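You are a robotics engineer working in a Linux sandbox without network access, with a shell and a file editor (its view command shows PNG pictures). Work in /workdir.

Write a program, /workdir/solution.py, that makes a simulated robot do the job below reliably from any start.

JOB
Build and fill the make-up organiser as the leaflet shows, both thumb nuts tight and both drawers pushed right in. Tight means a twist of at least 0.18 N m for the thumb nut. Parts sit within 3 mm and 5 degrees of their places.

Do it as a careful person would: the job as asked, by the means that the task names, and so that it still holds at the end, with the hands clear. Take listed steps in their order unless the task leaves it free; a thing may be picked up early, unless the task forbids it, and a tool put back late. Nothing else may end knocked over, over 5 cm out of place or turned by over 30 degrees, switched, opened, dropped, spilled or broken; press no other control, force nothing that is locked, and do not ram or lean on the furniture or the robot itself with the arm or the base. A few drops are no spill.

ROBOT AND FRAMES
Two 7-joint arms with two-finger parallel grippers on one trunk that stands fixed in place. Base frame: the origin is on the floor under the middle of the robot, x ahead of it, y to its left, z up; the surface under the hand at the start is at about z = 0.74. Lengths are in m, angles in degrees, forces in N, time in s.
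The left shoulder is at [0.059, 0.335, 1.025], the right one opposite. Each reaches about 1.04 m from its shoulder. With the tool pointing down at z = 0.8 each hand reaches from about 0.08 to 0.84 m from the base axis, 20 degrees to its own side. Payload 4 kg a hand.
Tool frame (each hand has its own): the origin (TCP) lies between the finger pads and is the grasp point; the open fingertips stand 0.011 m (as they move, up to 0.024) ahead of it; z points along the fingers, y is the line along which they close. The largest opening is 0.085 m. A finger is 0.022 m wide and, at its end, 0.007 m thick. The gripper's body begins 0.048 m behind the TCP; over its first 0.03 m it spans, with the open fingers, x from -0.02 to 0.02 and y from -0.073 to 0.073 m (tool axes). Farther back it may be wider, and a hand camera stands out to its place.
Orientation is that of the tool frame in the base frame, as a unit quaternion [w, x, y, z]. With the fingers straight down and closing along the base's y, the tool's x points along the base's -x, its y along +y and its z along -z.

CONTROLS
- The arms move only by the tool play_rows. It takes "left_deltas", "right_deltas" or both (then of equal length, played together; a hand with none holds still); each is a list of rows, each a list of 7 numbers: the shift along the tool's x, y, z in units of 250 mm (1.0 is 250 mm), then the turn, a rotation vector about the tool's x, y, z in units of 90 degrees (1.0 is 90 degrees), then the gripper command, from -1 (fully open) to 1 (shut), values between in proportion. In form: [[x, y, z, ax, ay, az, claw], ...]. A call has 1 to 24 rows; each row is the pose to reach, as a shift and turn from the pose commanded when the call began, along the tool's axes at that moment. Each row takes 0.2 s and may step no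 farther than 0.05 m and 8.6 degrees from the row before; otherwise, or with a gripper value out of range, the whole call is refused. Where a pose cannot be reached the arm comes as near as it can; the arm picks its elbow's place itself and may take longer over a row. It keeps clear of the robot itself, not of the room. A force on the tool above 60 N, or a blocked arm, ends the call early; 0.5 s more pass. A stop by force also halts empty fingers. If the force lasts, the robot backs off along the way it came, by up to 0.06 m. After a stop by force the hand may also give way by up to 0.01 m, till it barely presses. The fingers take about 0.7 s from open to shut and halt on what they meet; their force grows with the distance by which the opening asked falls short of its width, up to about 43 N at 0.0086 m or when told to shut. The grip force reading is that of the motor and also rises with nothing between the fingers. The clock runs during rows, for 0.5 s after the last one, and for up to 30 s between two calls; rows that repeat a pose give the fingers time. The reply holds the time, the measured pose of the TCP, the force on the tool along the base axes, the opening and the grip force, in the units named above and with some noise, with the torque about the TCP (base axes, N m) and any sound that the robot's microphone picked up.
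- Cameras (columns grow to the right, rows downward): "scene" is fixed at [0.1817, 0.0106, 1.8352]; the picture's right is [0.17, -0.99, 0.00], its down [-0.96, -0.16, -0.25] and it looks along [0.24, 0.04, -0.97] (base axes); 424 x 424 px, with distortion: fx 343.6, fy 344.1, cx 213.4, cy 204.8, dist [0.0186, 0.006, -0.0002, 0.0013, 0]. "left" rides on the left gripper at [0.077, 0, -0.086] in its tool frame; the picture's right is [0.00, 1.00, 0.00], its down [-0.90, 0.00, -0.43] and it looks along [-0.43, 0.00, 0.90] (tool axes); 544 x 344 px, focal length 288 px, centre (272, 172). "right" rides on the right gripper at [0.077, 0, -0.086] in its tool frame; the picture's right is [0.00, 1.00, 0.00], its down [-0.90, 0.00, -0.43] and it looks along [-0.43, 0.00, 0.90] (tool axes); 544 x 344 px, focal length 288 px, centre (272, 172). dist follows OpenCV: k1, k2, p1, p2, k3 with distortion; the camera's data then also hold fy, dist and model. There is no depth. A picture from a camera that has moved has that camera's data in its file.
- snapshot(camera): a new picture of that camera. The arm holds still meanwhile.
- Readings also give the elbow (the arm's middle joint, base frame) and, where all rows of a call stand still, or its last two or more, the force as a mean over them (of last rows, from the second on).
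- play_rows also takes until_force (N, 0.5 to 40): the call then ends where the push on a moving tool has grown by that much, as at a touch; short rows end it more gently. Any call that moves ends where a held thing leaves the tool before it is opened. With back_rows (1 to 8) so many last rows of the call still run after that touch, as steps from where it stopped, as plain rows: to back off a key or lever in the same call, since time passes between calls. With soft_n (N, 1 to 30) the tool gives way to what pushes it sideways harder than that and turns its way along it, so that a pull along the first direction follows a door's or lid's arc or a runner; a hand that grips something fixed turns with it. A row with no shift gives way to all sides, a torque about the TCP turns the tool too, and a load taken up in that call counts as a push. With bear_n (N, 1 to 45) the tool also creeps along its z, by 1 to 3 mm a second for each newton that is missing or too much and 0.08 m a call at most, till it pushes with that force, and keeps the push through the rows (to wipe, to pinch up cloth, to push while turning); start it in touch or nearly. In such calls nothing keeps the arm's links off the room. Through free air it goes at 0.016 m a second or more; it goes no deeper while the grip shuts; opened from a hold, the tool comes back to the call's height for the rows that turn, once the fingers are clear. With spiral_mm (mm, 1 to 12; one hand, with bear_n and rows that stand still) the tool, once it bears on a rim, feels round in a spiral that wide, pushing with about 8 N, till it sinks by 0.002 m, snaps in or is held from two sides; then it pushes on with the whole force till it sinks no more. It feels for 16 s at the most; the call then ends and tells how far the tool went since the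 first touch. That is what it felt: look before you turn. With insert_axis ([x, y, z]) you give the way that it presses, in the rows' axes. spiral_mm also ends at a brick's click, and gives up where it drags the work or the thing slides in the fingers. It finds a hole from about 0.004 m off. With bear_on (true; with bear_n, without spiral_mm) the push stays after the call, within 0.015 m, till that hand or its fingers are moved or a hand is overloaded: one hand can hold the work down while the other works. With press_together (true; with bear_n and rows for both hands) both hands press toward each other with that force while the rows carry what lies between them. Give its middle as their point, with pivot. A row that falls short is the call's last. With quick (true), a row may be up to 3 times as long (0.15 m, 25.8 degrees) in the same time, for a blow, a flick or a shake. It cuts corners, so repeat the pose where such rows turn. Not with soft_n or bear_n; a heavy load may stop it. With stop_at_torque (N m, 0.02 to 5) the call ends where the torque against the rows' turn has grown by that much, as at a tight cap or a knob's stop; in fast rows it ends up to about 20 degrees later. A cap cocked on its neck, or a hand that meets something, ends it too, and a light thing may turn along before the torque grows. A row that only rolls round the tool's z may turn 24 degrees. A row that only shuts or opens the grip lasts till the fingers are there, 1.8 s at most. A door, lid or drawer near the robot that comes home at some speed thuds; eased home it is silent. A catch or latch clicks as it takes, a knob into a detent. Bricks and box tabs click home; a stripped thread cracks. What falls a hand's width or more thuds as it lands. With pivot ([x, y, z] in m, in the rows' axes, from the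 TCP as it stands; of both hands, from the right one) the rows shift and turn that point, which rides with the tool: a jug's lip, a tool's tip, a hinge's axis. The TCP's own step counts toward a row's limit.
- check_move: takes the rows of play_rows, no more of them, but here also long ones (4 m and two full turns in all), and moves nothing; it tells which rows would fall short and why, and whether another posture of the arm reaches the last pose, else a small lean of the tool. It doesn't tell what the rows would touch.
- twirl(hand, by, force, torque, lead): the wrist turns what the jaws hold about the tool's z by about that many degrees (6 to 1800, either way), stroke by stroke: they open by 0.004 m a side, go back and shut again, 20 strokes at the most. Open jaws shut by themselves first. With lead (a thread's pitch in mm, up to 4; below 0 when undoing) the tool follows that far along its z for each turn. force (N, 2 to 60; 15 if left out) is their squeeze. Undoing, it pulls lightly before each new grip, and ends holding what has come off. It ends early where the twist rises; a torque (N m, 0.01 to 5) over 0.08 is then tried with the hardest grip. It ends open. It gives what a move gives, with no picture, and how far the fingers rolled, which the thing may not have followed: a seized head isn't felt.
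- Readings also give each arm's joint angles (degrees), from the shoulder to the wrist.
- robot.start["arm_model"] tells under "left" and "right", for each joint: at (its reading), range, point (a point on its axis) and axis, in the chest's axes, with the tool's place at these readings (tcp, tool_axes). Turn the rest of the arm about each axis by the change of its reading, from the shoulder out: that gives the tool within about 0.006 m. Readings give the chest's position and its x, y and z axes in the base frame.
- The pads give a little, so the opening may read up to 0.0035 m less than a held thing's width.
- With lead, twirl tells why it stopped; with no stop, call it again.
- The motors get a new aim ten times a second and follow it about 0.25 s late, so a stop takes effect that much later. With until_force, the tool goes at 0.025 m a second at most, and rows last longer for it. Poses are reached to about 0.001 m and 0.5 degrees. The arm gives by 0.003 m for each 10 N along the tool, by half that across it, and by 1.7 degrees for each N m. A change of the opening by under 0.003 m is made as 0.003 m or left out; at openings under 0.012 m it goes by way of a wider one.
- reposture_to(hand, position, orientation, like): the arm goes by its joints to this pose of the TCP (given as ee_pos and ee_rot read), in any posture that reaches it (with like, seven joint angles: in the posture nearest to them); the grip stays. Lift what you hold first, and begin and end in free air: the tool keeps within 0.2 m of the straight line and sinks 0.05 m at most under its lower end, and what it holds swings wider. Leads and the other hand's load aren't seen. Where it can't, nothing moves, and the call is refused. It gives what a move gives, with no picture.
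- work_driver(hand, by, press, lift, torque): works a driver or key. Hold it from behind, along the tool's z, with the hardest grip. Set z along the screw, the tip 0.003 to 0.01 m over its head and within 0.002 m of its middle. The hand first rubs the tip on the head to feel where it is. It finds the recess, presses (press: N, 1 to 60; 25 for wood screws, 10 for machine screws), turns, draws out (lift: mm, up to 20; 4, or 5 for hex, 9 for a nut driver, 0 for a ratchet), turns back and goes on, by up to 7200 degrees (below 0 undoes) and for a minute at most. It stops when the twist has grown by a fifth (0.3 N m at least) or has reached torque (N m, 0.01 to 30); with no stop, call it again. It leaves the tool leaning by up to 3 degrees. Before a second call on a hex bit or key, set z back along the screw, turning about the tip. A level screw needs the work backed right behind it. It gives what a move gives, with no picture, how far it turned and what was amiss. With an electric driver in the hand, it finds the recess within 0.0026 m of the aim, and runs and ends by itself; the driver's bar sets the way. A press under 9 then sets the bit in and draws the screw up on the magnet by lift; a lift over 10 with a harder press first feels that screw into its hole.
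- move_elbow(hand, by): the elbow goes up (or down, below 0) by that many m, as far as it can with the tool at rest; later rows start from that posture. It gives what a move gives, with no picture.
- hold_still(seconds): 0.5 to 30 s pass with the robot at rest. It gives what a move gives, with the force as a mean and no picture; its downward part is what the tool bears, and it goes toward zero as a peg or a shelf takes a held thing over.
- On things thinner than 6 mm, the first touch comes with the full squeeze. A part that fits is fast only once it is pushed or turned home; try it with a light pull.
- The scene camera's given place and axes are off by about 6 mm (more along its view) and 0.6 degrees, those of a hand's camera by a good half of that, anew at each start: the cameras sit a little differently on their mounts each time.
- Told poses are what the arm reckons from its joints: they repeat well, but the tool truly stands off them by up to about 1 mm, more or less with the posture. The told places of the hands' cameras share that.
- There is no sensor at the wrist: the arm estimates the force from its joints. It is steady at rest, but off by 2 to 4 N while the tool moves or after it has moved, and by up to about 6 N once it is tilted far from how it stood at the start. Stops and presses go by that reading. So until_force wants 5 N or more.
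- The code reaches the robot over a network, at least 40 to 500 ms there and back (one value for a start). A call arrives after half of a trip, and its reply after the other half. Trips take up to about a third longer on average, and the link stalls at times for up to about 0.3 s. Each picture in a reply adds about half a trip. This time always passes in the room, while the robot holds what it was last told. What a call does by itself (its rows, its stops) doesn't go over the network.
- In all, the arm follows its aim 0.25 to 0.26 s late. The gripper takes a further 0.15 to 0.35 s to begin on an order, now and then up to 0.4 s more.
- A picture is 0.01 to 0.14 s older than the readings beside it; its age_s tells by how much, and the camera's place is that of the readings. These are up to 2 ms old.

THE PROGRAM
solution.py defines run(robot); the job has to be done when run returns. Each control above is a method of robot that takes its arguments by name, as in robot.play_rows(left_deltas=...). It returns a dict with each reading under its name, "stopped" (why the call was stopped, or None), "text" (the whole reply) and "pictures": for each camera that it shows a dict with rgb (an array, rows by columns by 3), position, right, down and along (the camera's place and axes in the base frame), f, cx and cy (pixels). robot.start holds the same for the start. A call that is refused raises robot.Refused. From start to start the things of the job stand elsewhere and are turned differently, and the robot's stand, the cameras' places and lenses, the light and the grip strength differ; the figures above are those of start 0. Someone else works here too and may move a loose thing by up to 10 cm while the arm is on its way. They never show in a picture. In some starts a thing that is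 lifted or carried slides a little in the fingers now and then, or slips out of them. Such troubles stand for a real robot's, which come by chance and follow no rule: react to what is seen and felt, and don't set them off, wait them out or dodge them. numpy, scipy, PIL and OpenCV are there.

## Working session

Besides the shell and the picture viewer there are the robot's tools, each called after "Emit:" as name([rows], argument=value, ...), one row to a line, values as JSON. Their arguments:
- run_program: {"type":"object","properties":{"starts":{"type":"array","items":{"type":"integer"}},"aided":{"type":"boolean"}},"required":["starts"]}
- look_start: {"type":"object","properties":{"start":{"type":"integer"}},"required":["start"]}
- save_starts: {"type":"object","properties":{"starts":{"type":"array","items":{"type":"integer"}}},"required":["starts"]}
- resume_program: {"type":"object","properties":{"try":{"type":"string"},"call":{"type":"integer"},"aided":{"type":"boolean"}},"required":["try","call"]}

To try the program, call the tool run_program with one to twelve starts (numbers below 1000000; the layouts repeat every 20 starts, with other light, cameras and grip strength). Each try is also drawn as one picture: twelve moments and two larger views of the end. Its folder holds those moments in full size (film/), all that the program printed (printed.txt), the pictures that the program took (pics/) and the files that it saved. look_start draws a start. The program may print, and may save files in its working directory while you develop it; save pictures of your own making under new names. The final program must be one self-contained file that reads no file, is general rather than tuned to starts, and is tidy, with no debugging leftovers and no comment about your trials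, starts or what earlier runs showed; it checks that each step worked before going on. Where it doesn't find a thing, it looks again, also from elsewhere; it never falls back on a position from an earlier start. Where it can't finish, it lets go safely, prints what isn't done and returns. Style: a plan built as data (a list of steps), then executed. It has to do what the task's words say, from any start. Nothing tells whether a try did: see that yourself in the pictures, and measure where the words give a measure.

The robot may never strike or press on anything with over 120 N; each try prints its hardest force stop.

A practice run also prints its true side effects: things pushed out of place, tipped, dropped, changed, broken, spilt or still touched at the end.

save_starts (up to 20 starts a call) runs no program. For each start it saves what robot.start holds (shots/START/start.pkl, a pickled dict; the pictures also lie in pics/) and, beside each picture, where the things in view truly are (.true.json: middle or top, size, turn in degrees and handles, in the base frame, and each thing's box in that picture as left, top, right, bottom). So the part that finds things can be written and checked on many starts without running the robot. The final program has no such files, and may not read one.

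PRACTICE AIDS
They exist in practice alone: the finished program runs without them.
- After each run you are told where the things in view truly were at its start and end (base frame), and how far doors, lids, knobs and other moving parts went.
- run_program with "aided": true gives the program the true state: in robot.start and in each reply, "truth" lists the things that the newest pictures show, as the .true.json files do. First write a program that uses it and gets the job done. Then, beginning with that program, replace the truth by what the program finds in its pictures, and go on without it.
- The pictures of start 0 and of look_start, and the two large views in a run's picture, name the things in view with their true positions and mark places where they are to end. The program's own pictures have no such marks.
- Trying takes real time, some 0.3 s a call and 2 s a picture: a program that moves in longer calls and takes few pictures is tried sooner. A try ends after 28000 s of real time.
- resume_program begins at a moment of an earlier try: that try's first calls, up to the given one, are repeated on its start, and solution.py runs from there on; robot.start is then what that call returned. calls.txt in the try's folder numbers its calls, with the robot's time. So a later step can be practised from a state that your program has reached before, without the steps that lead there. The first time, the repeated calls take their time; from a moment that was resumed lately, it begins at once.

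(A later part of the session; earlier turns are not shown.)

```bash
cd /workdir; cat src/z_main.py; cat src/k_fitting.py
```

```text
# ---------------------------------------------------------------- the plan

# What stands on the table: kind, colour, and what it carries where (mm).
STOCK = [
    *((kind, None, []) for kind in ("base", "deck", "leaflet")),
    ("panel rack", None, [(kind, (0, y, 8)) for kind, y in zip(("mirror", "divider"), RACKED_PANELS)]),
    ("wall rack", None, [("wall", (x, 2.5, 15)) for x in RACKED_WALLS]),
    *((kind, None, []) for kind in ("cup", "cup", "drawer", "drawer")),
    ("lipstick", "red", []), ("lipstick", "orange", []), ("nut", None, []), ("nut", None, []), ("lipstick", "black", []),
]


def rising(*heights):
    return tuple((0, 0, height) for height in heights)


PLAN = [
    *(Step(f"wall {number}", "wall", (x, 0, 0), rising(-1, 13), "insert") for number, x in enumerate(WALL_X, 1)),
    Step("mirror panel", "mirror", (0, MIRROR_Y, 0), rising(-1, 43, 80), "insert"),
    Step("divider", "divider", (0, DIVIDER_Y, 0), rising(-1, 43, 80), "insert"),
    Step("deck", "deck", (0, DECK_Y, DECK_Z), ((0, 0, -1), (0, 0, 21), (0, -4, 28), (0, -4, 42)), "lay"),
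    *(Step(f"thumb nut {number}", "nut", (x, DECK_Y, DECK_Z + SHEET), rising(0, 16, 30), "thread", "tighten")
      for number, x in enumerate((-STUD_X, STUD_X), 1)),
    *(Step(f"drawer {number}", "drawer", (x, -23.5, 0), ((0, -41.5, 0.6), (0, -69, 0.6), (0, -69, 25)), "slide", "push")
      for number, x in enumerate((-86, 86), 1)),
    *(Step(f"cup {number}", "cup", (x, 30, 0), rising(-1, 81), "insert") for number, x in enumerate((-86, 86), 1)),
    *(Step(f"{colour} lipstick", "lipstick", (x, DECK_Y, -WELL_DEPTH), rising(-1, 58), "insert", colour=colour)
      for colour, x in zip(("red", "orange", "black"), WELL_X)),
]


def run(robot):
    job = Job(robot)
    try:
        job.survey(STOCK)
        job.carry_out(PLAN)
    except Exception as trouble:
        print(f"Stopped: {trouble}. Not done:", ", ".join(step.name for step in job.left_of(PLAN)))
    job.stand_down()


# ---------------------------------------------------------------- putting parts in their seats

SEATED = spread(0.6, 0.6, 0.3, 0.3, 0.3, 0.3)
TIGHT = 0.28
EFFORT = 60
SNUG_TRIES = [(0, 0, yaw) for yaw in (0, 0, 0.5, -0.5, 1, -1)]
LOOSE_TRIES = [(0, 0, 0)] + [(1.3 * x, 1.3 * y, 0) for x, y in ((1, 0), (-1, 0), (0, 1), (0, -1), *product((1, -1), (1, -1)))]


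class Step(NamedTuple):
    """A part, its seat on the base and the way from there into free air (mm), how it is put in and how brought home."""
    name: str
    kind: str
    seat: tuple
    way: tuple
    method: str
    finish: str = None
    colour: str = None

    def takes(self, thing):
        return thing.kind == self.kind and self.colour in (None, thing.colour)


class Fitting:
    """One hand brings a part into its seat, while the other hand's camera watches."""

    def __init__(self, job, hand, step, thing, symmetry):
        self.job, self.hand, self.step, self.thing, self.symmetry = job, hand, step, thing, symmetry
        self.arm = job.arms[hand]
        self.cameras = [hand]
        self.felt = False

    def run(self):
        """Do what is left to do, also after a mishap."""
        if self.thing.holder == self.hand:
            try:
                self.hover()
                self.review_walls()
                getattr(self, self.step.method)()
            except Trouble:
                if not (self.job.has_lost(self.hand) and self.is_guided()):
                    self.withdraw()
                    raise
                self.job.release(self.hand, self.job.base)
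                self.inspect()
            checkpoint(self.job, "let go " + self.step.name)  #dbg
        if self.step.finish:
            getattr(self, self.step.finish)()
        self.confirm()

    def seat(self):
        return self.job.base.pose @ at(*self.step.seat)

    def home(self):
        """The part's pose on the base once it is in its seat."""
        return at(*self.step.seat) @ self.symmetry

    def tool(self, away):
        """The tool's pose when the part is `away` from its seat."""
        return self.seat() @ away @ self.symmetry @ inv(self.thing.pose)

    def away(self):
        """Where the part is, as seen from its seat."""
        return inv(self.seat()) @ self.thing.placed(self.job.rig.tools()) @ inv(self.symmetry)

    def height(self, x=0):
        """How many mm the part is above its seat, at this place along it."""
        return apply(self.away(), (x * MM, 0, 0))[2] / MM

    def is_guided(self):
        """Whether the part is so far in that it stays on its way without the hand."""
        return np.linalg.norm(self.away()[:3, 3]) / MM < np.linalg.norm(self.step.way[1]) - 8

    def hover(self):
        """Bring the part to the outer end of its way, and the other hand's camera to where it sees that."""
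        job, other = self.job, other_hand(self.hand)
        tools = [self.tool(at(*offset)) for offset in self.step.way]
        inner, outer = tools[0], tools[-1]
        tools.append(inner @ shift(z=-BACK))
        job.make_room(self.hand, tools)
        job.travel(self.hand, moved(outer, 0.012 * UP))
        if job.watch(other, self.thing, [inner @ self.thing.pose, outer @ self.thing.pose], tools):
            self.cameras = [other, self.hand]

    def review_walls(self):
        """Make sure that the walls stand as they were put, as long as no panel holds them."""
        job, walls = self.job, list(self.job.seated.values())
        if walls and all(wall.thing.kind == "wall" for wall in walls):
            views = job.look(*self.cameras)
            self.track_base(views)
            for wall in walls:
                if job.strays.count(wall.thing) < 3 and in_sight(wall.thing, views, job.things):
                    if wall.judge(views) < 0.45 or not wall.is_home():
                        wall.give_up()
                        raise Trouble(f"{wall.step.name} doesn't stand as it was put")
                    wall.thing.pose = wall.home()

    def withdraw(self):
        """Take a part that is still held back out along its way."""
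        if self.thing.holder == self.hand and not self.job.has_lost(self.hand) and np.linalg.norm(self.away()[:3, 3]) < 0.12:
            way = np.array(self.step.way) * MM
            for start, end in zip(way, way[1:]):
                left = max((end - self.away()[:3, 3]) @ unit(end - start), 0)
                self.arm.feel(moved(self.arm.aimed(), self.seat()[:3, :3] @ unit(end - start) * left), 15)

    def track_base(self, views):
        job, base = self.job, self.job.base
        riders = [rider for rider in job.riders(base) if rider is not self.thing]
        last = base.pose
        share = fit({base: SLID}, views, job.things, (4, 3, 2, 1.5), riders=riders)[base]
        if share < 0.65:
            starts = [last @ flat(x * MM, y * MM, 0, yaw) for x, y, yaw in product((-5, 0, 5), (-5, 0, 5), (-2, 0, 2))]
            share = best_fit(base, [base.pose] + starts, SLID, views, job.things, riders=riders)
        log("   base", round(share, 2), md(inv(last) @ base.pose))  #dbg
        if share < 0.5:
            base.pose = last
            job.doubt(base)
            raise Trouble("the base isn't where it was")

    def measure(self):
        views = self.job.look(*self.cameras)
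        self.track_base(views)
        self.job.measure(self.hand, views, over_base=True)

    def advance(self, away):
        """Set the part on course, then move it on to `away` or till it meets something."""
        goal, now = self.tool(away), self.arm.aimed()
        left = (now - goal)[:3, 3] @ self.seat()[:3, :3]
        left = left * (np.abs(left) == np.abs(left).max())
        first = moved(goal, self.seat()[:3, :3] @ (left - np.clip(left, -0.002, 0.002)))
        rows = np.concatenate([between(now, first, 0.003), between(first, goal, 0.003)])
        stopped = self.arm.play(rows, free=away[2, 3] > 0.012, until_force=5)
        log("   advance", md(away)[:3], "stopped" if stopped else "", md(self.away()), self.arm.reading("ft_force"))  #dbg

    def feel_in(self):
        """Feel round for the opening, bearing on the rim."""
        self.arm.spiral(8, 2)
        log("   spiral", md(self.away()), self.arm.reading("ft_force"))  #dbg

    def lower(self, offset, slack=2.2):
        """Lower the part to `offset` (mm); where it lands on a rim, feel for the opening."""
        enough, snug = max(offset[2], 0) + slack, self.thing.kind != "cup"
        for x, y, yaw in SNUG_TRIES if snug else LOOSE_TRIES:
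            self.measure()
            if self.height() > enough:
                self.advance(at(*offset) @ at(x, y, 0) @ turn("z", yaw * 0.06 / max(self.thing.shape.radius, 0.06)))
            landed = self.height()
            if landed > enough and snug:
                self.feel_in()
            if self.height() < enough:
                return
            if offset[2] < 0 and self.is_guided() and self.height() > landed - 6 and self.settles():
                return
            self.arm.go(moved(self.arm.pose(), 0.006 * UP))
        raise Trouble(f"the {self.step.name} doesn't go in")

    def settles(self):
        """Open the fingers and see whether the part is home without them; if not, they take it again."""
        thing, held = self.thing, self.thing.pose
        self.arm.jaws(self.job.holds[self.hand].grip.opening * MM)
        thing.holder, thing.pose = self.job.base, at(*self.step.seat) @ self.away() @ self.symmetry
        home = False
        with suppress(Trouble):
            home = self.inspect() > 0.5 and self.is_home()
        log("   settles", home)  #dbg
        thing.holder, thing.pose = self.hand, inv(self.arm.pose()) @ thing.placed() if home else held
        if not home:
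            self.arm.jaws(0)
        return home

    def insert(self):
        """Lower the part down its way and let go."""
        for offset in self.step.way[::-1]:
            if self.height() > offset[2] + 2.2:
                self.lower(offset)
        self.job.release(self.hand, self.job.base)

    def lay(self):
        """Thread the deck onto the stud by the hand, swing its far end onto the other stud, and lower it."""
        end = STUD_X * np.sign((self.symmetry @ inv(self.thing.pose))[0, 3])

        def ends(near, far):
            """The deck with its holes at these (y, z) from their seats."""
            slope_y, slope_z = np.degrees(np.subtract(near, far) / (2 * end))
            return at(end, *near) @ turn("z", slope_y) @ turn("y", -slope_z) @ at(-end, 0, 0)

        def swing(near, far, width):
            rows = [self.tool(ends((0, near), (width * share, far))) for share in (-1, -0.5, 0, 0.5, 1, 1, 0.5, 0, -0.5, -1, -1, 0)]
            self.arm.play(rows, free=False)

        for near, far in (((-4, 42), (-4, 42)), ((-4, 26), (-5, 29)), ((0, 21), (-3, 26)), ((0, 10), (-3, 20))):
            self.measure()
            self.advance(ends(near, far))
        if self.height(end) > 13:
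            self.feel_in()
        for width in (3, 4, 5, 6):
            if self.height(end) > 13:
                raise Trouble("the deck doesn't go over the stud")
            swing(9, 16 - width, width)
            self.measure()
            log("   ends", self.height(end), self.height(-end))  #dbg
            if self.height(-end) < 17.5 - width:
                break
        else:
            raise Trouble("the deck doesn't go over the far stud")
        self.advance(ends((0, -1), (0, -2)))
        if self.height(end) > 2.2:
            self.feel_in()
        self.measure()
        log("   ends", self.height(end), self.height(-end))  #dbg
        if self.height(-end) > 2.2:
            swing(0, -3, 2)
        self.job.release(self.hand, self.job.base)

    def thread(self):
        """Set the nut on its stud."""
        for offset in self.step.way[:0:-1]:
            self.lower(offset)
        self.lower((0, 0, 5), 4.5)
        self.arm.jaws(0.036)
        self.thing.holder, self.thing.pose = self.job.base, self.home()

    def tighten(self):
        """Spin the nut down till it is tight."""
        arm = self.arm
        self.job.park(other_hand(self.hand))
        self.cameras = [self.hand]
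        for _ in range(8):
            yaw = yaw_of(inv(self.seat()) @ arm.aimed())
            arm.jaws(max(arm.gap(), 0.032))
            arm.go(self.seat() @ flat(0, 0, 0.0055 + fingertip(0.026), yaw) @ turn("x", 180))
            reason = arm.twirl(720, lead=1.0, torque=TIGHT)
            self.felt = bool(reason) and "torque asked" in reason
            seen = self.inspect() > 0.3
            if self.felt or not seen:
                break
        arm.go(arm.aimed() @ shift(z=-BACK))
        if seen and not self.felt:
            if self.height() > 5:
                self.give_up()
            raise Trouble(f"the {self.step.name} doesn't get tight")

    def slide(self):
        """Start the drawer in its bay and let go of it."""
        inner, mouth, above = np.array(self.step.way)
        for offset in (above, mouth):
            self.measure()
            self.advance(at(*offset))
        for x, z in ((0, 0), (0, -0.7), (0, 0.7), (0.8, 0), (-0.8, 0), (0, -1.4)):
            self.measure()
            self.advance(at(*mouth + (x, 10, z)))
            self.measure()
            if self.away()[1, 3] / MM > mouth[1] + 8:
                break
            self.advance(at(*mouth))
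        else:
            raise Trouble(f"{self.step.name} doesn't go into its bay")
        self.advance(at(*inner))
        self.measure()
        self.job.release(self.hand, self.job.base)

    def push(self):
        """Push the drawer by its knob, with shut fingers, till it stops."""
        job, pushes = self.job, pushes_of("drawer")
        clear = min(self.away()[1, 3] / MM, 0) - 4
        berth = Berth(self.seat(), np.array([(0, -MM, 0), (0, clear * MM, 0)]) @ self.seat()[:3, :3].T)
        costs = np.array([job.planner.rate(hand, self.thing, pushes, berth) + (hand != self.hand) for hand in HANDS])
        if not np.isfinite(costs).any():
            raise Trouble(f"no hand gets at the knob of {self.step.name}")
        (side, index), = cheapest(costs, 1)
        hand, push = HANDS[side], pushes[index].pose
        arm = job.arms[hand]
        arm.jaws(0)
        job.make_room(hand, [self.seat() @ push])
        job.travel(hand, self.seat() @ at(0, clear, 0) @ push)
        log("   push", hand, md(push), md(self.away()))  #dbg
        for force in (5, 6, 8, 11):
            arm.feel(self.seat() @ at(0, 3, 0) @ push, force)
            pushed = arm.pose() @ inv(push)
            log("   pushed", md(inv(self.seat()) @ pushed), arm.reading("ft_force"))  #dbg
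            if (inv(self.seat()) @ pushed)[1, 3] > -0.0008:
                break
        arm.go(arm.pose() @ inv(push) @ at(0, -8, 0) @ push)
        arm.go(arm.aimed() @ shift(z=-BACK))
        self.track_base(job.look(*self.cameras))
        depth = (inv(self.seat()) @ pushed)[1, 3] / MM
        self.thing.pose = at(*self.step.seat) @ at(0, min(depth, 0), 0)
        if depth < -1.5:
            raise Trouble(f"{self.step.name} sticks")
        self.felt = depth < 2.4

    def inspect(self):
        views = self.job.look(*self.cameras)
        self.track_base(views)
        return self.judge(views)

    def judge(self, views):
        """Fit the part, let go of, to views: in its seat, unless another pose fits clearly better.

        Gives the share of its edges that were found.
        """
        thing, home, last = self.thing, self.home(), self.thing.pose
        share = best_fit(thing, [home], SEATED, views, self.job.things, (3, 2, 1.5))
        seated, outward = thing.pose, unit(np.subtract(self.step.way[1], self.step.way[0]))
        starts = [last] + [at(*outward * distance) @ home for distance in (3, 6, 9, 12)]
        starts += [home @ turn("y", lean) for lean in (-4, 4) if thing.kind == "wall"]
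        other = best_fit(thing, starts, JOLTED, views, self.job.things) if share < 0.88 else 0
        log("   inspect", self.step.name, round(share, 2), round(other, 2), md(self.away()))  #dbg
        if other > max(share + 0.12, 0.6):
            return other
        thing.pose = seated
        return share

    def is_home(self):
        away, shape = self.away(), self.thing.shape
        feet = shape.corners[shape.corners[:, 2] == shape.low[2]]
        lean = 2.5 if self.thing.kind == "wall" else 4
        return ((apply(away, feet) - feet)[:, 2].max() < 0.0026 and away[2, 2] > np.cos(np.radians(lean))
                and np.linalg.norm((apply(away, shape.middle) - shape.middle)[:2]) < 0.004)

    def confirm(self):
        """Make sure that the part sits in its seat, with looks from elsewhere if the first leaves doubt."""
        job, thing = self.job, self.thing
        for hand in (None, self.hand, other_hand(self.hand)):
            if hand and job.watch(hand, thing, [thing.placed()]):
                self.cameras = [hand]
            seen = self.inspect() > 0.5
            if (seen or self.felt) and self.is_home():
                thing.pose = self.home()
                job.seated[self.step.name] = self
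                return
        if not (seen and self.step.finish):
            self.give_up()
        raise Trouble(f"the {self.step.name} doesn't sit in its place")

    def give_up(self):
        self.job.seated.pop(self.step.name, None)
        self.job.lose(self.thing)


class Job(Handling):
    """Works through the steps of a plan."""

    def __init__(self, robot):
        super().__init__(robot)
        self.seated = {}
        self.fitting = None

    def memory(self):  #dbg
        ix = lambda t: self.things.index(t) if t in self.things else None; ft = lambda f: (f.hand, f.step.name, ix(f.thing), f.symmetry, f.cameras)  #dbg
        return dict(holds={h: (tuple(g.grip), g.pose, 1) for h, g in self.holds.items()}, area=self.planner.area, seated={k: ix(f.thing) for k, f in self.seated.items()}, doubted=[ix(t) for t in self.doubted], strays=[ix(t) for t in self.strays], origins={ix(t): p for t, p in self.origins.items()}, fitting=self.fitting and ft(self.fitting))  #dbg

    def left_of(self, plan):
        return [step for step in plan if step.name not in self.seated]

    def carry_out(self, plan):
        """Work on the first step that isn't done, by as many changes of grip and fresh starts as it takes."""
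        effort = Counter()
        while self.left_of(plan):
            step = self.left_of(plan)[0]
            if not effort[step]: checkpoint(self, step.name)  #dbg
            effort[step] += 1
            if effort[step] > EFFORT:
                raise Trouble(f"the {step.name} doesn't get to its place")
            try:
                self.settle_doubts()
                self.work_on(step)
            except Trouble as trouble:
                log("!! trouble", trouble)  #dbg
                checkpoint(self, "trouble")  #dbg
                effort[step] += 4
                if effort[step] >= EFFORT:
                    raise
                self.recover()

    def work_on(self, step):
        """Do the next thing that brings a step on."""
        if self.fitting and self.fitting.step is step and self.fitting.thing.holder is self.base:
            return self.fitting.run()
        berth = Berth(self.base.pose @ at(*step.seat), np.array(step.way) * MM @ self.base.pose[:3, :3].T)
        hand = next((hand for hand in HANDS if self.load(hand)), None)
        if hand is None:
            return self.fetch(step, berth)
        thing = self.load(hand)
        if not step.takes(thing) or self.planner.is_blocked(thing, berth):
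            return self.put_aside(hand) if thing.kind in STANDERS else self.let_go(hand)
        grip, start = self.holds[hand].grip._replace(pose=inv(thing.pose)), thing.placed(self.rig.tools())
        target = (self.planner.seating(hand, thing, grip, start, berth)
                  or self.planner.detour(hand, thing, grip, start, self.planner.offers(thing, berth)))
        if target is None:
            self.planner.failed_grips.append((thing, self.holds[hand].grip))
            spot = (thing in self.strays or not grip.firm) and self.planner.open_spot(hand, thing, grip, start)
            if spot:
                self.set_down(hand, spot)
                self.lose(thing)
            self.let_go(hand)
            raise Trouble(f"the {step.kind} can't be brought to its place in this grip")
        if isinstance(target, Meeting):
            self.hand_over(hand, target)
        elif target.way is LIFT:
            self.set_down(hand, target)
        else:
            checkpoint(self, "held " + step.name)  #dbg
            self.fitting = Fitting(self, hand, step, thing, inv(berth.pose) @ target.pose)
            self.fitting.run()

    def fetch(self, step, berth):
        """Pick up a part for a step, one that has gone astray first; else what is in its way."""
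        loose = [thing for thing in self.things if step.takes(thing) and thing.holder is not self.base]
        if not loose:
            thing = next(thing for thing in self.missing if step.takes(thing))
            self.missing.remove(thing)
            self.things.append(thing)
            self.doubt(thing)
            raise Trouble(f"the {step.kind} is nowhere to be seen")
        for group in [[thing] for thing in loose if thing in self.strays] + [loose] + [[thing] for thing in loose]:
            choice = self.planner.fetching(group, berth) or len(group) == 1 and self.clearing(group[0], berth)
            if choice:
                return self.pick(*choice)
        for thing in loose:
            choice = thing.holder is None and self.planner.shifting(thing)
            if choice:
                return self.pick(*choice)
        self.doubt(loose[0].holder or loose[0])
        raise Trouble(f"there is no way to bring a {step.kind} to its place")

    def clearing(self, thing, berth):
        """Which hand is to pick up which loose thing that keeps a part from its seat, and in which grip; or None."""
        planner, ends = self.planner, (thing.placed(), berth.pose)
        loose = [other for other in self.things if other.holder is None and other.kind in STANDERS and other is not thing]
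        loose.sort(key=lambda other: min(separation(other.shape, other.pose[None], thing.shape, end, 1)[0] for end in ends))
        planner.ignored, culprits = loose[:5], []
        for other in loose[:5][::-1] if planner.fetching([thing], berth) else []:
            planner.ignored.remove(other)
            if not planner.fetching([thing], berth):
                planner.ignored.append(other)
                culprits.append(other)
        planner.ignored = []
        for other in culprits:
            grips = grips_of(other.kind)
            costs = np.array([planner.rate_takings(hand, other, grips) for hand in HANDS])
            for side, index in cheapest(costs, 1):
                return HANDS[side], other, grips[index]
        return None

    def put_aside(self, hand):
        """Stand what a hand holds on a free spot, well away from the organiser and from where it stood."""
        thing = self.load(hand)
        grip, start = self.holds[hand].grip._replace(pose=inv(thing.pose)), thing.placed(self.rig.tools())
        shunned = np.vstack([apply(self.base.pose, [(x, -0.07, 0) for x in (-0.12, 0, 0.12)]), self.origins[thing][:3, 3]])
        berth = self.planner.spot(hand, thing, grip, start, [(hand, grip)], shunned)
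        if berth is None:
            raise Trouble(f"there is no free spot for the {thing.kind}")
        self.set_down(hand, berth)

    def let_go(self, hand):
        """Put down what a hand holds: where it came from, else on a free spot, else on what is below it."""
        for way in (lambda: self.set_down(hand, Berth(self.origins[self.load(hand)], LIFT)), lambda: self.put_aside(hand)):
            if self.load(hand):
                with suppress(Trouble):
                    way()
        if self.load(hand):
            self.leave_below(hand)

    def stand_down(self):
        """Leave both hands empty and clear of everything."""
        for hand in HANDS:
            with suppress(Trouble):
                self.recover()
                self.let_go(hand)
                self.park(hand)
```

```bash
cd /workdir; cat src/j_job.py
```

```text
# ---------------------------------------------------------------- getting about and looking

RACKED = {"wall": spread(0.7, 1, 0.2, 0.1, 1, 0.3), "mirror": spread(1, 0.7, 0.2, 1, 0.1, 0.2),
          "divider": spread(1, 0.7, 0.2, 1, 0.1, 0.2)}


def overhead(x, y):
    """The tool pose from which the camera looks straight down on a place of the table."""
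    return frame((x, y, TABLE + 0.48), rot("z", -90) @ rot("x", 180)) @ inv(CAMERA_MOUNT)


def within_reach(places):
    return (places[:, 0] > 0.17) & (np.hypot(places[:, 0] - 0.06, np.abs(places[:, 1]) - 0.33) < 0.84)


def around(place, radius, shunned=()):
    """A test for places within reach that are near to one place, and not at any of some others."""
    def allowed(places):
        distances = [np.linalg.norm(places[:, :2] - centre[:2], axis=1) for centre in (place, *shunned)]
        return within_reach(places) & (distances[0] < radius) & np.all(np.greater(distances[1:], 0.025), 0)
    return allowed


def facing_robot(places):
    return (np.abs(places[:, 0] - 0.7) < 0.27) & (np.abs(places[:, 1]) < 0.6) & (np.sin(places[:, 2]) < -0.6)


class Bench:
    """The robot at its table: what it knows of the things, and how it gets about among them."""

    def __init__(self, robot):
        self.rig = Rig(robot)
        self.arms = self.rig.arms
        self.things = []
        self.doubted, self.strays, self.missing = [], [], []
        self.planner = Planner(robot.start, self.things)
        self.base = None

    def load(self, hand):
        return next((thing for thing in self.things if thing.holder == hand), None)

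    def free_hand(self, place):
        return next(hand for hand in (HANDS if place[1] > 0 else HANDS[::-1]) if not self.load(hand))

    def riders(self, holder):
        return [thing for thing in self.things if thing.holder is holder and thing.kind in FRAME_PARTS]

    def doubt(self, thing):
        if thing not in self.doubted:
            log("   doubt", thing.kind, thing.colour)  #dbg
            self.doubted.append(thing)

    def lose(self, thing):
        """Count a part as lying about, to be looked for and fetched anew."""
        thing.holder, thing.pose = None, thing.placed(self.rig.tools())
        self.strays.append(thing)
        self.doubt(thing)

    def look(self, *hands):
        """New views; loose things that are missing from them are noted."""
        views = self.rig.look(*hands)
        for thing in self.things:
            if thing.holder is None and thing.kind in STANDERS and any(seems_gone(thing, view, self.things) for view in views):
                self.doubt(thing)
        return views

    def try_travel(self, hand, goal, effort=0):
        """Take a hand to a pose if there is a free way, planning anew where the arm falls short."""
        arm, other, model = self.arms[hand], other_hand(hand), self.planner.arms[hand]
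        for _ in range(3):
            rows = self.planner.route(hand, arm.aimed(), model.sign * arm.reading("joint angles")[6], goal,
                                      round(max(arm.gap(), 0) / MM), self.load(hand),
                                      (self.arms[other].pose(), self.load(other)), effort=effort)
            if rows is None:
                return False
            arrived = arm.follow(rows)
            if np.linalg.norm(model.bones(model.solve(arm.told()[None]))[0] - arm.reading("elbow")) > 0.1:
                arm.raise_elbow()
            if arrived:
                return True
        return False

    def travel(self, hand, goal):
        """Take a hand to a pose; the other one steps aside if it is in the way."""
        self.unwind(hand)
        if not self.try_travel(hand, goal, 60):
            self.park(other_hand(hand))
            if not self.try_travel(hand, goal, 500):
                raise Trouble(f"there is no free way for the {hand} hand")

    def parking(self, hand):
        return overhead(0.42, 0.58 * self.planner.arms[hand].sign)

    def park(self, hand):
        arm, parking = self.arms[hand], self.parking(hand)
        there = apart(arm.aimed(), parking)[0] < 0.02 or self.try_travel(hand, parking, 300)
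        if not there and (self.load(hand) or arm.pose()[2, 3] < TABLE + 0.27):
            raise Trouble(f"the {hand} hand finds no way aside")
        if not there or arm.wound_up():
            self.swing_to_parking(hand)

    def swing_to_parking(self, hand):
        model, parking = self.planner.arms[hand], self.parking(hand)
        self.arms[hand].swing(parking, model.as_read(model.solve(parking[None])[0]))

    def unwind(self, hand):
        if self.arms[hand].wound_up():
            log("   unwind", hand, self.arms[hand].reading("joint angles"))  #dbg
            with suppress(Trouble):
                self.park(hand)

    def make_room(self, hand, tools):
        """Park the other hand if it is too near to these poses."""
        other = other_hand(hand)
        if self.planner.arm_clearance(hand, np.array(tools), self.load(hand), (self.arms[other].pose(), None)).min() < 0.06:
            self.park(other)

    def stand_at_best(self, hand, tools, merits):
        """Take a hand to the best of these poses that it can get to. Tells whether there was one."""
        if not len(tools):
            return False
        self.unwind(hand)
        model = self.planner.arms[hand]
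        joints, now = model.solve(tools), model.solve(self.arms[hand].aimed()[None])
        costs = np.abs(joints - now).max(1) / 900 + 0.2 * np.exp(-model.room(joints) / 15) - merits
        return any(self.try_travel(hand, tools[index]) for index, in cheapest(costs, 8))

    def watch(self, hand, thing, poses, others=()):
        """Put a hand's camera where it sees much of a thing at these poses, clear of the other arm at `others`."""
        other = other_hand(hand)
        points = thing.shape.points[::max(len(thing.shape.points) // 40, 1)]
        points = np.vstack([apply(pose, points) for pose in poses])
        normal = poses[0][:3, (thing.shape.high - thing.shape.low).argmin()]
        others = [(tool, self.load(other)) for tool in [self.arms[other].pose(), *others]]
        nearest = 0.15 + 0.7 * thing.shape.radius
        tools = self.planner.viewpoints(hand, points.mean(0), nearest + np.array([0, 0.07, 0.15, 0.25]), (25, 45, 62), others)
        blockers = [(shape, pose, 0) for shape, pose in self.planner.obstacles(thing)]
        blockers += [(gripper_shape(30), tool, 0) for tool, _ in others[:2]]
        shown, merits = {}, []
        for camera in tools @ CAMERA_MOUNT:
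            eye, local = camera[:3, 3], apply(inv(camera), points)
            key = tuple(eye.round(3))
            if key not in shown:
                shown[key] = ~hidden(points, eye, blockers)
            across, down = local[:, :2].T / local[:, 2]
            framed = (np.abs(across) < 0.9) & (down > -0.55) & (down < 0.2)
            facing = 0.5 + 0.5 * abs(camera[:3, 2] @ normal) if thing.kind in FRAME_PARTS else 1
            merits.append((shown[key] & framed).mean() * facing * (nearest / local[:, 2].mean()) ** 0.7)
        self.arms[hand].jaws(OPENING)
        return self.stand_at_best(hand, tools, np.array(merits))

    def look_around(self, hand, place, distances, tilts, count, thing=None):
        """Views of a place, or of the thing there, from several sides, with the camera turned another way each time."""
        other, views = other_hand(hand), []
        self.arms[hand].jaws(OPENING)
        tools = self.planner.viewpoints(hand, place, distances, tilts, [(self.arms[other].pose(), self.load(other))])
        blind = hidden((tools @ CAMERA_MOUNT)[:, :3, 3], place, [(*pair, 0) for pair in self.planner.obstacles(thing)])
        for _ in range(count):
            merits = -0.3 * tools[:, 2, 2] - 0.7 * blind
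            for view in views:
                taken = view.tools[hand]
                merits += 0.5 * np.exp(-tools[:, :3, 0] @ taken[:3, 0] / 3) - np.exp(
                    -np.linalg.norm((tools - taken) @ CAMERA_MOUNT[:, 3], axis=1) / 0.15)
            if self.stand_at_best(hand, tools, merits):
                views += self.rig.look(hand)
        return views

    def overview(self):
        """Views of the whole table."""
        views = []
        for hand, outer, inner in (("left", 0.48, 0.12), ("right", -0.40, -0.08)):
            if self.load(hand):
                continue
            self.arms[hand].jaws(OPENING)
            for x, y in ((0.62, outer), (0.37, outer), (0.37, inner), (0.62, inner)):
                if self.try_travel(hand, overhead(x, y)):
                    views += self.rig.look(hand)
            for target, heading in (((0.62, inner), (1, 0)), ((0.55, outer * 0.85), (0.5, np.sign(outer)))):
                tools = self.planner.viewpoints(hand, np.r_[target, TABLE], (0.5, 0.56), (30, 40))
                if self.stand_at_best(hand, tools, 3 * (tools @ CAMERA_MOUNT)[:, :2, 2] @ unit(np.array(heading))):
                    views += self.rig.look(hand)
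            self.park(hand)
        return views

    def survey(self, stock):
        """Look the table over, find all things and calibrate the cameras."""
        unknown = Thing("unknown", shift(z=TABLE))
        self.things.append(unknown)
        for hand, arm in self.arms.items():
            arm.go(shift(z=max(1.13 - arm.aimed()[2, 3], 0)) @ arm.aimed())
            self.swing_to_parking(hand)
        views = self.overview()
        self.things.remove(unknown)
        self.take_stock(stock, views)
        for hand in HANDS:
            end = 0.07 * np.sign(self.base.pose[1, 0]) * self.planner.arms[hand].sign
            views += self.look_around(hand, apply(self.base.pose, (end, 0, 0)), (0.22,), (15, 30), 3, self.base)
            self.park(hand)
        fit({thing: STANDING for thing in self.things if thing.holder is None and len(thing.shape.points)}, views,
            self.things, (3, 2, 1.5), calibrate=True)
        self.planner.area = cv2.convexHull(np.array([thing.placed()[:2, 3] for thing in self.things], np.float32))
        log("mounts", [md(inv(CAMERA_MOUNT) @ m) for m in self.rig.mounts.values()])  #dbg
        for t in self.things: log("  ", t.kind, t.colour, md(t.placed()))  #dbg

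    def take_stock(self, stock, views):
        for kind, colour, riders in stock:
            thing, rest = Thing(kind, np.eye(4), colour), rests_of(kind)[0]
            riders = [Thing(name, at(*place), holder=thing) for name, place in riders]
            rating, share = locate(thing, riders, [rest], views, self.things, facing_robot if kind == "leaflet" else within_reach)
            log("found", kind, colour, np.round((rating, share), 2))  #dbg
            if kind in STANDERS and (rating < 0.2 or share < 0.55):
                self.doubt(thing)
            self.things += [thing] + riders
            if kind == "base":
                self.base = thing
            if kind == "deck":
                fit({self.base: STANDING, thing: STANDING}, views, self.things, (6, 4, 2.5, 1.5), calibrate=True)
                self.things.append(Thing("deck rest", thing.pose @ inv(rest)))

    def refind(self, thing):
        """Look again for a thing: around where it was, then all over the table. Gives the views, if they show it."""
        last, riders = thing.pose, self.riders(thing)
        middle, mistaken = apply(last, thing.shape.middle), []
        with suppress(Trouble):
            self.park(other_hand(self.free_hand(middle)))
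        distance = 0.28 + thing.shape.radius
        views = self.look_around(self.free_hand(middle), np.r_[middle[:2], TABLE + 0.01], (distance, distance + 0.08), (10, 30), 3)
        known = [other for other in self.things if other not in self.doubted + riders and other.holder not in HANDS]
        for radius in (0.3, np.inf):
            if radius > 1:
                views += self.overview()
            for _ in range(3):
                if not (views and relocate(thing, riders, last, views, known, around(middle, radius, mistaken))):
                    break
                if thing.kind not in PARTS or self.examine(thing, views, known):
                    log("   refind", thing.kind, md(thing.pose), "moved", md(inv(last) @ thing.pose))  #dbg
                    return views
                mistaken.append(apply(thing.pose, thing.shape.middle))
            thing.pose = last
        return []

    def examine(self, thing, views, known):
        """Add close views of a part that was found from afar. Tells whether they show it too."""
        first, middle = thing.pose, apply(thing.pose, thing.shape.middle)
        hand, nearest = self.free_hand(middle), 0.15 + 0.7 * thing.shape.radius
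        ignored, self.planner.ignored = self.planner.ignored, []
        with suppress(Trouble):
            self.park(other_hand(hand))
        close = self.look_around(hand, middle, (nearest, nearest + 0.06), (15, 35), 2, thing)
        views += close
        found = relocate(thing, [], first, views, known, around(middle, 0.06))
        if found and thing.kind in TUBS:
            self.find_mouth(hand, thing, views)
        if found and is_upturned(thing, close, self.things, 20 * (thing.kind in TUBS)):
            thing.pose = thing.pose @ upturn(thing)
        if found and in_sight(thing, close, self.things):
            found = fit({thing: JOLTED}, close, self.things, (3, 2, 1.5))[thing] > 0.5
        log("   examined", found, md(thing.pose))  #dbg
        if not found:
            thing.pose, self.planner.ignored = first, ignored
        return found

    def find_mouth(self, hand, tub, views):
        """A tub has the same outline either way up, so look at one of its ends."""
        middle, other = apply(tub.pose, tub.shape.middle), other_hand(hand)
        tools = self.planner.viewpoints(hand, middle, (0.25, 0.32), (20, 45, 60), [(self.arms[other].pose(), self.load(other))])
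        eyes = (tools @ CAMERA_MOUNT)[:, :3, 3]
        facing = unit(eyes - middle) @ tub.pose[:3, 2]
        ends = middle + np.outer(np.sign(facing), tub.pose[:3, 2]) * tub.shape.middle[2]
        blind = hidden(ends, eyes, [(*pair, 0.005) for pair in self.planner.obstacles(tub)])
        if self.stand_at_best(hand, tools, 2 * np.abs(facing) - blind):
            views = views + self.rig.look(hand)
        fit({tub: JOLTED}, views, self.things, (3, 2, 1.5))
        if mouth_votes(tub, views, self.things) < 0:
            tub.pose = tub.pose @ upturn(tub)
            fit({tub: JOLTED}, views, self.things, (3, 2, 1.5))

    def settle_doubts(self):
        """Find the things that are in doubt. A part that can't be found is left out till it is needed."""
        while self.doubted:
            thing = self.doubted[0]
            views = self.refind(thing)
            if thing is self.base and not views:
                raise Trouble("the base is nowhere to be seen")
            self.doubted.pop(0)
            if thing.kind in PARTS and not views:
                log("!! missing", thing.kind)  #dbg
                self.things.remove(thing)
                self.missing.append(thing)
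            for rider in self.riders(thing) if thing is not self.base else []:
                if not views or best_fit(rider, [rider.pose], RACKED[rider.kind], views, self.things) < 0.45:
                    self.lose(rider)
        self.planner.ignored = []


# ---------------------------------------------------------------- handling parts

IN_HAND = spread(1, 0.3, 1, 0.2, 1, 0.2)
SLIPPED = spread(4, 0.3, 4, 0.4, 8, 0.4)


class Hold(NamedTuple):
    """How a hand holds its part: the grip, and the part's pose between the pads."""
    grip: Grip
    pose: np.ndarray


def held_as(pose, grip):
    """The hold nearest to a pose in the hand; the pads leave a part free only in their own plane."""
    return Hold(grip, from_vector(to_vector(pose @ grip.pose) * (1, 0, 1, 0, 1, 0)) @ inv(grip.pose))


class Handling(Bench):
    """Picking parts up, keeping track of them in the hand, passing them on and putting them down."""

    def __init__(self, robot):
        super().__init__(robot)
        self.holds, self.origins = {}, {}

    def turn_over(self, thing):
        """Note that a part is the other way up than was thought."""
        thing.pose = thing.pose @ upturn(thing)
        if thing.holder in HANDS:
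            grip = self.holds[thing.holder].grip
            self.holds[thing.holder] = held_as(thing.pose, grip._replace(pose=upturn(thing) @ grip.pose))

    def check_way_up(self, thing, views):
        if thing in self.strays and is_upturned(thing, views, self.things, 12):
            self.turn_over(thing)
            raise Trouble(f"the {thing.kind} is the other way up")

    def refit(self, thing, views, freedom):
        """Fit a part that is about to be gripped to new views."""
        rack = thing.holder
        before = thing.placed()  #dbg
        if not in_sight(thing, views, self.things):
            log("   refit: not in sight", thing.kind)  #dbg
            return
        self.check_way_up(thing, views)
        saved = {member: member.pose for member in (thing, rack or thing)}
        if rack:
            share = fit({thing: RACKED[thing.kind], rack: SLID}, views, self.things, (4, 3, 2, 1.5), riders=self.riders(rack))[thing]
        else:
            share = best_fit(thing, nearby(thing.pose), freedom, views, self.things)
        log("   refit", thing.kind, round(share, 2), md(inv(before) @ thing.placed()))  #dbg
        if share < 0.5:
            for member, pose in saved.items():
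                member.pose = pose
            self.doubt(rack or thing)
            raise Trouble(f"the {thing.kind} isn't where it was")

    def pinching(self, hand, grip):
        """Whether the shut fingers have something of this grip's width between them."""
        return max(grip.width - 4, 1.2) < self.arms[hand].gap() / MM < grip.width + 3

    def has_lost(self, hand):
        return self.load(hand) is not None and not self.pinching(hand, self.holds[hand].grip)

    def grasp(self, hand, thing, grip, freedom=SLID):
        """Close a hand on a part; if that fails, the hand draws back and the grip counts as a failed one."""
        arm = self.arms[hand]
        self.planner.failed_grips.append((thing, grip))
        arm.jaws(grip.opening * MM)
        self.travel(hand, thing.placed() @ grip.pose @ shift(z=-BACK))
        self.refit(thing, self.look(hand), freedom)
        if any(np.linalg.norm((other.placed() - thing.placed())[:2, 3]) < 0.25 for other in self.doubted if other is not thing):
            raise Trouble(f"something near the {thing.kind} was moved")
        start = thing.placed() @ grip.pose @ shift(z=0.006 - BACK)
        arm.go(start)
        try:
            if arm.feel(thing.placed() @ grip.pose, 8, 0.005):
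                raise Trouble(f"the fingers met something on their way to the {thing.kind}")
            self.refit(thing, self.look(hand), freedom)
            arm.jaws(0)
            log("   grasp", hand, thing.kind, "err", md(inv(arm.pose()) @ thing.placed() @ grip.pose), "gap", arm.gap(), grip.width, md(grip.pose))  #dbg
            if not self.pinching(hand, grip):
                raise Trouble(f"the fingers didn't close on the {thing.kind}")
        except Trouble:
            arm.jaws(grip.opening * MM)
            arm.go(start)
            self.doubt(thing.holder or thing)
            raise
        self.planner.failed_grips.pop()
        self.holds[hand] = held_as(inv(arm.pose()) @ thing.placed(), grip)
        thing.holder, thing.pose = hand, self.holds[hand].pose
        if thing in self.doubted:
            self.doubted.remove(thing)

    def pick(self, hand, thing, grip):
        self.make_room(hand, [thing.placed() @ grip.pose @ shift(z=-back) for back in (0, BACK)])
        self.grasp(hand, thing, grip)
        if thing.kind in STANDERS or thing not in self.origins:
            self.origins[thing] = thing.placed(self.rig.tools())
        self.arms[hand].go(moved(self.arms[hand].aimed(), LIFT[-1]))
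        self.measure(hand, self.look(hand))

    def measure(self, hand, views, over_base=False):
        """Fit what a hand holds to new views; where its edges have gone, it has slid and is searched for."""
        thing, hold = self.load(hand), self.holds[hand]
        if self.has_lost(hand):
            raise Trouble(f"the {thing.kind} has left the fingers")
        if not in_sight(thing, views, self.things):
            log("   not in sight", thing.kind)  #dbg
            return
        self.check_way_up(thing, views)
        before = thing.pose
        freedom = {thing: IN_HAND, self.base: SLID} if over_base else {thing: IN_HAND}
        riders = self.riders(self.base) if over_base else ()

        def settle(candidate):
            share = fit(freedom, views, self.things, (4, 3, 2, 1.5), priors={thing: candidate.pose}, riders=riders)[thing]
            risen = max(-(thing.pose @ hold.grip.pose)[2, 3] / MM - 1.5, 0)
            return share - 0.03 * min(risen, 5), candidate, thing.pose, self.base.pose

        best, pad = settle(hold), shift(z=0.012)
        jumped = thing.kind in FRAME_PARTS and np.linalg.norm((to_vector(thing.pose @ inv(hold.pose)) / IN_HAND)[::2]) > 2.2
        for enough, margin, shifts, turns in ((1, -0.01, (-3, 0, 3), range(-6, 7, 1)),
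                                              (0.82, 0.08, (-4, 0, 4), range(-12, 13, 3)),
                                              (0.6, 0.08, (-10, -4, 2, 8), range(-60, 61, 8)))[not jumped:]:
            if best[0] > enough:
                break
            starts = [pad @ at(x, 0, z + 3) @ turn("y", angle) @ inv(pad) @ hold.pose
                      for x, z, angle in product(shifts, shifts, turns)]
            starts.sort(key=lambda start: -edge_share(thing, start, views, self.things, 4))
            best_fit(thing, [best[2] if margin < 0 else inv(hold.grip.pose)] + starts[:8], SLIPPED, views, self.things, (5, 3.5, 2.5, 1.5))
            slid = held_as(thing.pose, hold.grip)
            thing.pose = slid.pose
            found = settle(slid)
            log("   slide?" if found[0] > best[0] + margin else "   no slide", round(best[0], 2), round(found[0], 2), md(thing.pose @ inv(best[2])))  #dbg
            if found[0] > best[0] + margin:
                best = found
        share, self.holds[hand], thing.pose, self.base.pose = best
        log("   measure", thing.kind, len(views), round(share, 2), "held", md(thing.pose @ hold.grip.pose), self.arms[hand].gap())  #dbg
        if share < 0.4:
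            raise Trouble(f"the {thing.kind} isn't in the hand as it was")
        if apart(before, thing.pose)[1] > 12:
            raise Trouble(f"the {thing.kind} has turned in the fingers")

    def release(self, hand, holder=None):
        arm, thing = self.arms[hand], self.load(hand)
        pose = arm.pose() @ thing.pose
        arm.jaws(max(self.holds[hand].grip.opening * MM, arm.gap() + 0.005))
        thing.holder, thing.pose = holder, inv(holder.pose) @ pose if holder else pose
        arm.go(arm.aimed() @ shift(z=-BACK))

    def hand_over(self, hand, meeting):
        thing, giver, taker = self.load(hand), self.arms[hand], other_hand(hand)
        self.park(taker)
        self.travel(hand, meeting.pose @ inv(thing.pose))
        self.measure(hand, self.look(hand))
        held = thing.pose
        thing.holder, thing.pose = None, giver.pose() @ held
        try:
            self.grasp(taker, thing, meeting.grip, spread(2, 2, 2, 0.7, 0.7, 0.7))
        except Trouble:
            upturned = (inv(giver.pose() @ held) @ thing.pose)[2, 2] < 0
            thing.holder, thing.pose = hand, held
            if upturned:
                self.turn_over(thing)
            self.doubted[:] = [other for other in self.doubted if other is not thing]
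            raise
        giver.jaws(self.holds[hand].grip.opening * MM)
        giver.go(giver.aimed() @ shift(z=-BACK))
        self.park(hand)
        self.measure(taker, self.look(taker))

    def set_down(self, hand, berth):
        arm, thing = self.arms[hand], self.load(hand)
        self.make_room(hand, [berth.pose @ inv(thing.pose)])
        self.travel(hand, moved(berth.pose, LIFT[-1]) @ inv(thing.pose))
        for reach in (2, 4, 6):
            self.measure(hand, self.look(hand))
            arm.go(moved(berth.pose, 0.024 * UP) @ inv(thing.pose))
            arm.feel(moved(berth.pose, -0.003 * UP) @ inv(thing.pose))
            if (arm.pose() @ thing.pose - berth.pose)[2, 3] > 0.003:
                arm.spiral(6, reach)
            if (arm.pose() @ thing.pose - berth.pose)[2, 3] < 0.006 or thing.kind in STANDERS:
                break
        self.release(hand)
        thing.pose = berth.pose

    def leave_below(self, hand):
        """Lower what a hand holds till it touches something, and let go of it there."""
        thing = self.load(hand)
        self.arms[hand].feel(moved(self.arms[hand].aimed(), -0.4 * UP), pace=0.005)
        self.release(hand)
        self.lose(thing)

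    def recover(self):
        """After a mishap, note what has left the hands, and put down what hangs in them in an unknown way."""
        for hand, arm in self.arms.items():
            if self.load(hand):
                self.rig.call("hold_still", seconds=1)
            if not self.has_lost(hand):
                continue
            self.planner.ignored = [self.load(hand)]
            with suppress(Trouble):
                if arm.gap() > 0.0012:
                    self.leave_below(hand)
                else:
                    self.lose(self.load(hand))
                    arm.go(arm.aimed() @ shift(z=-0.03))
```

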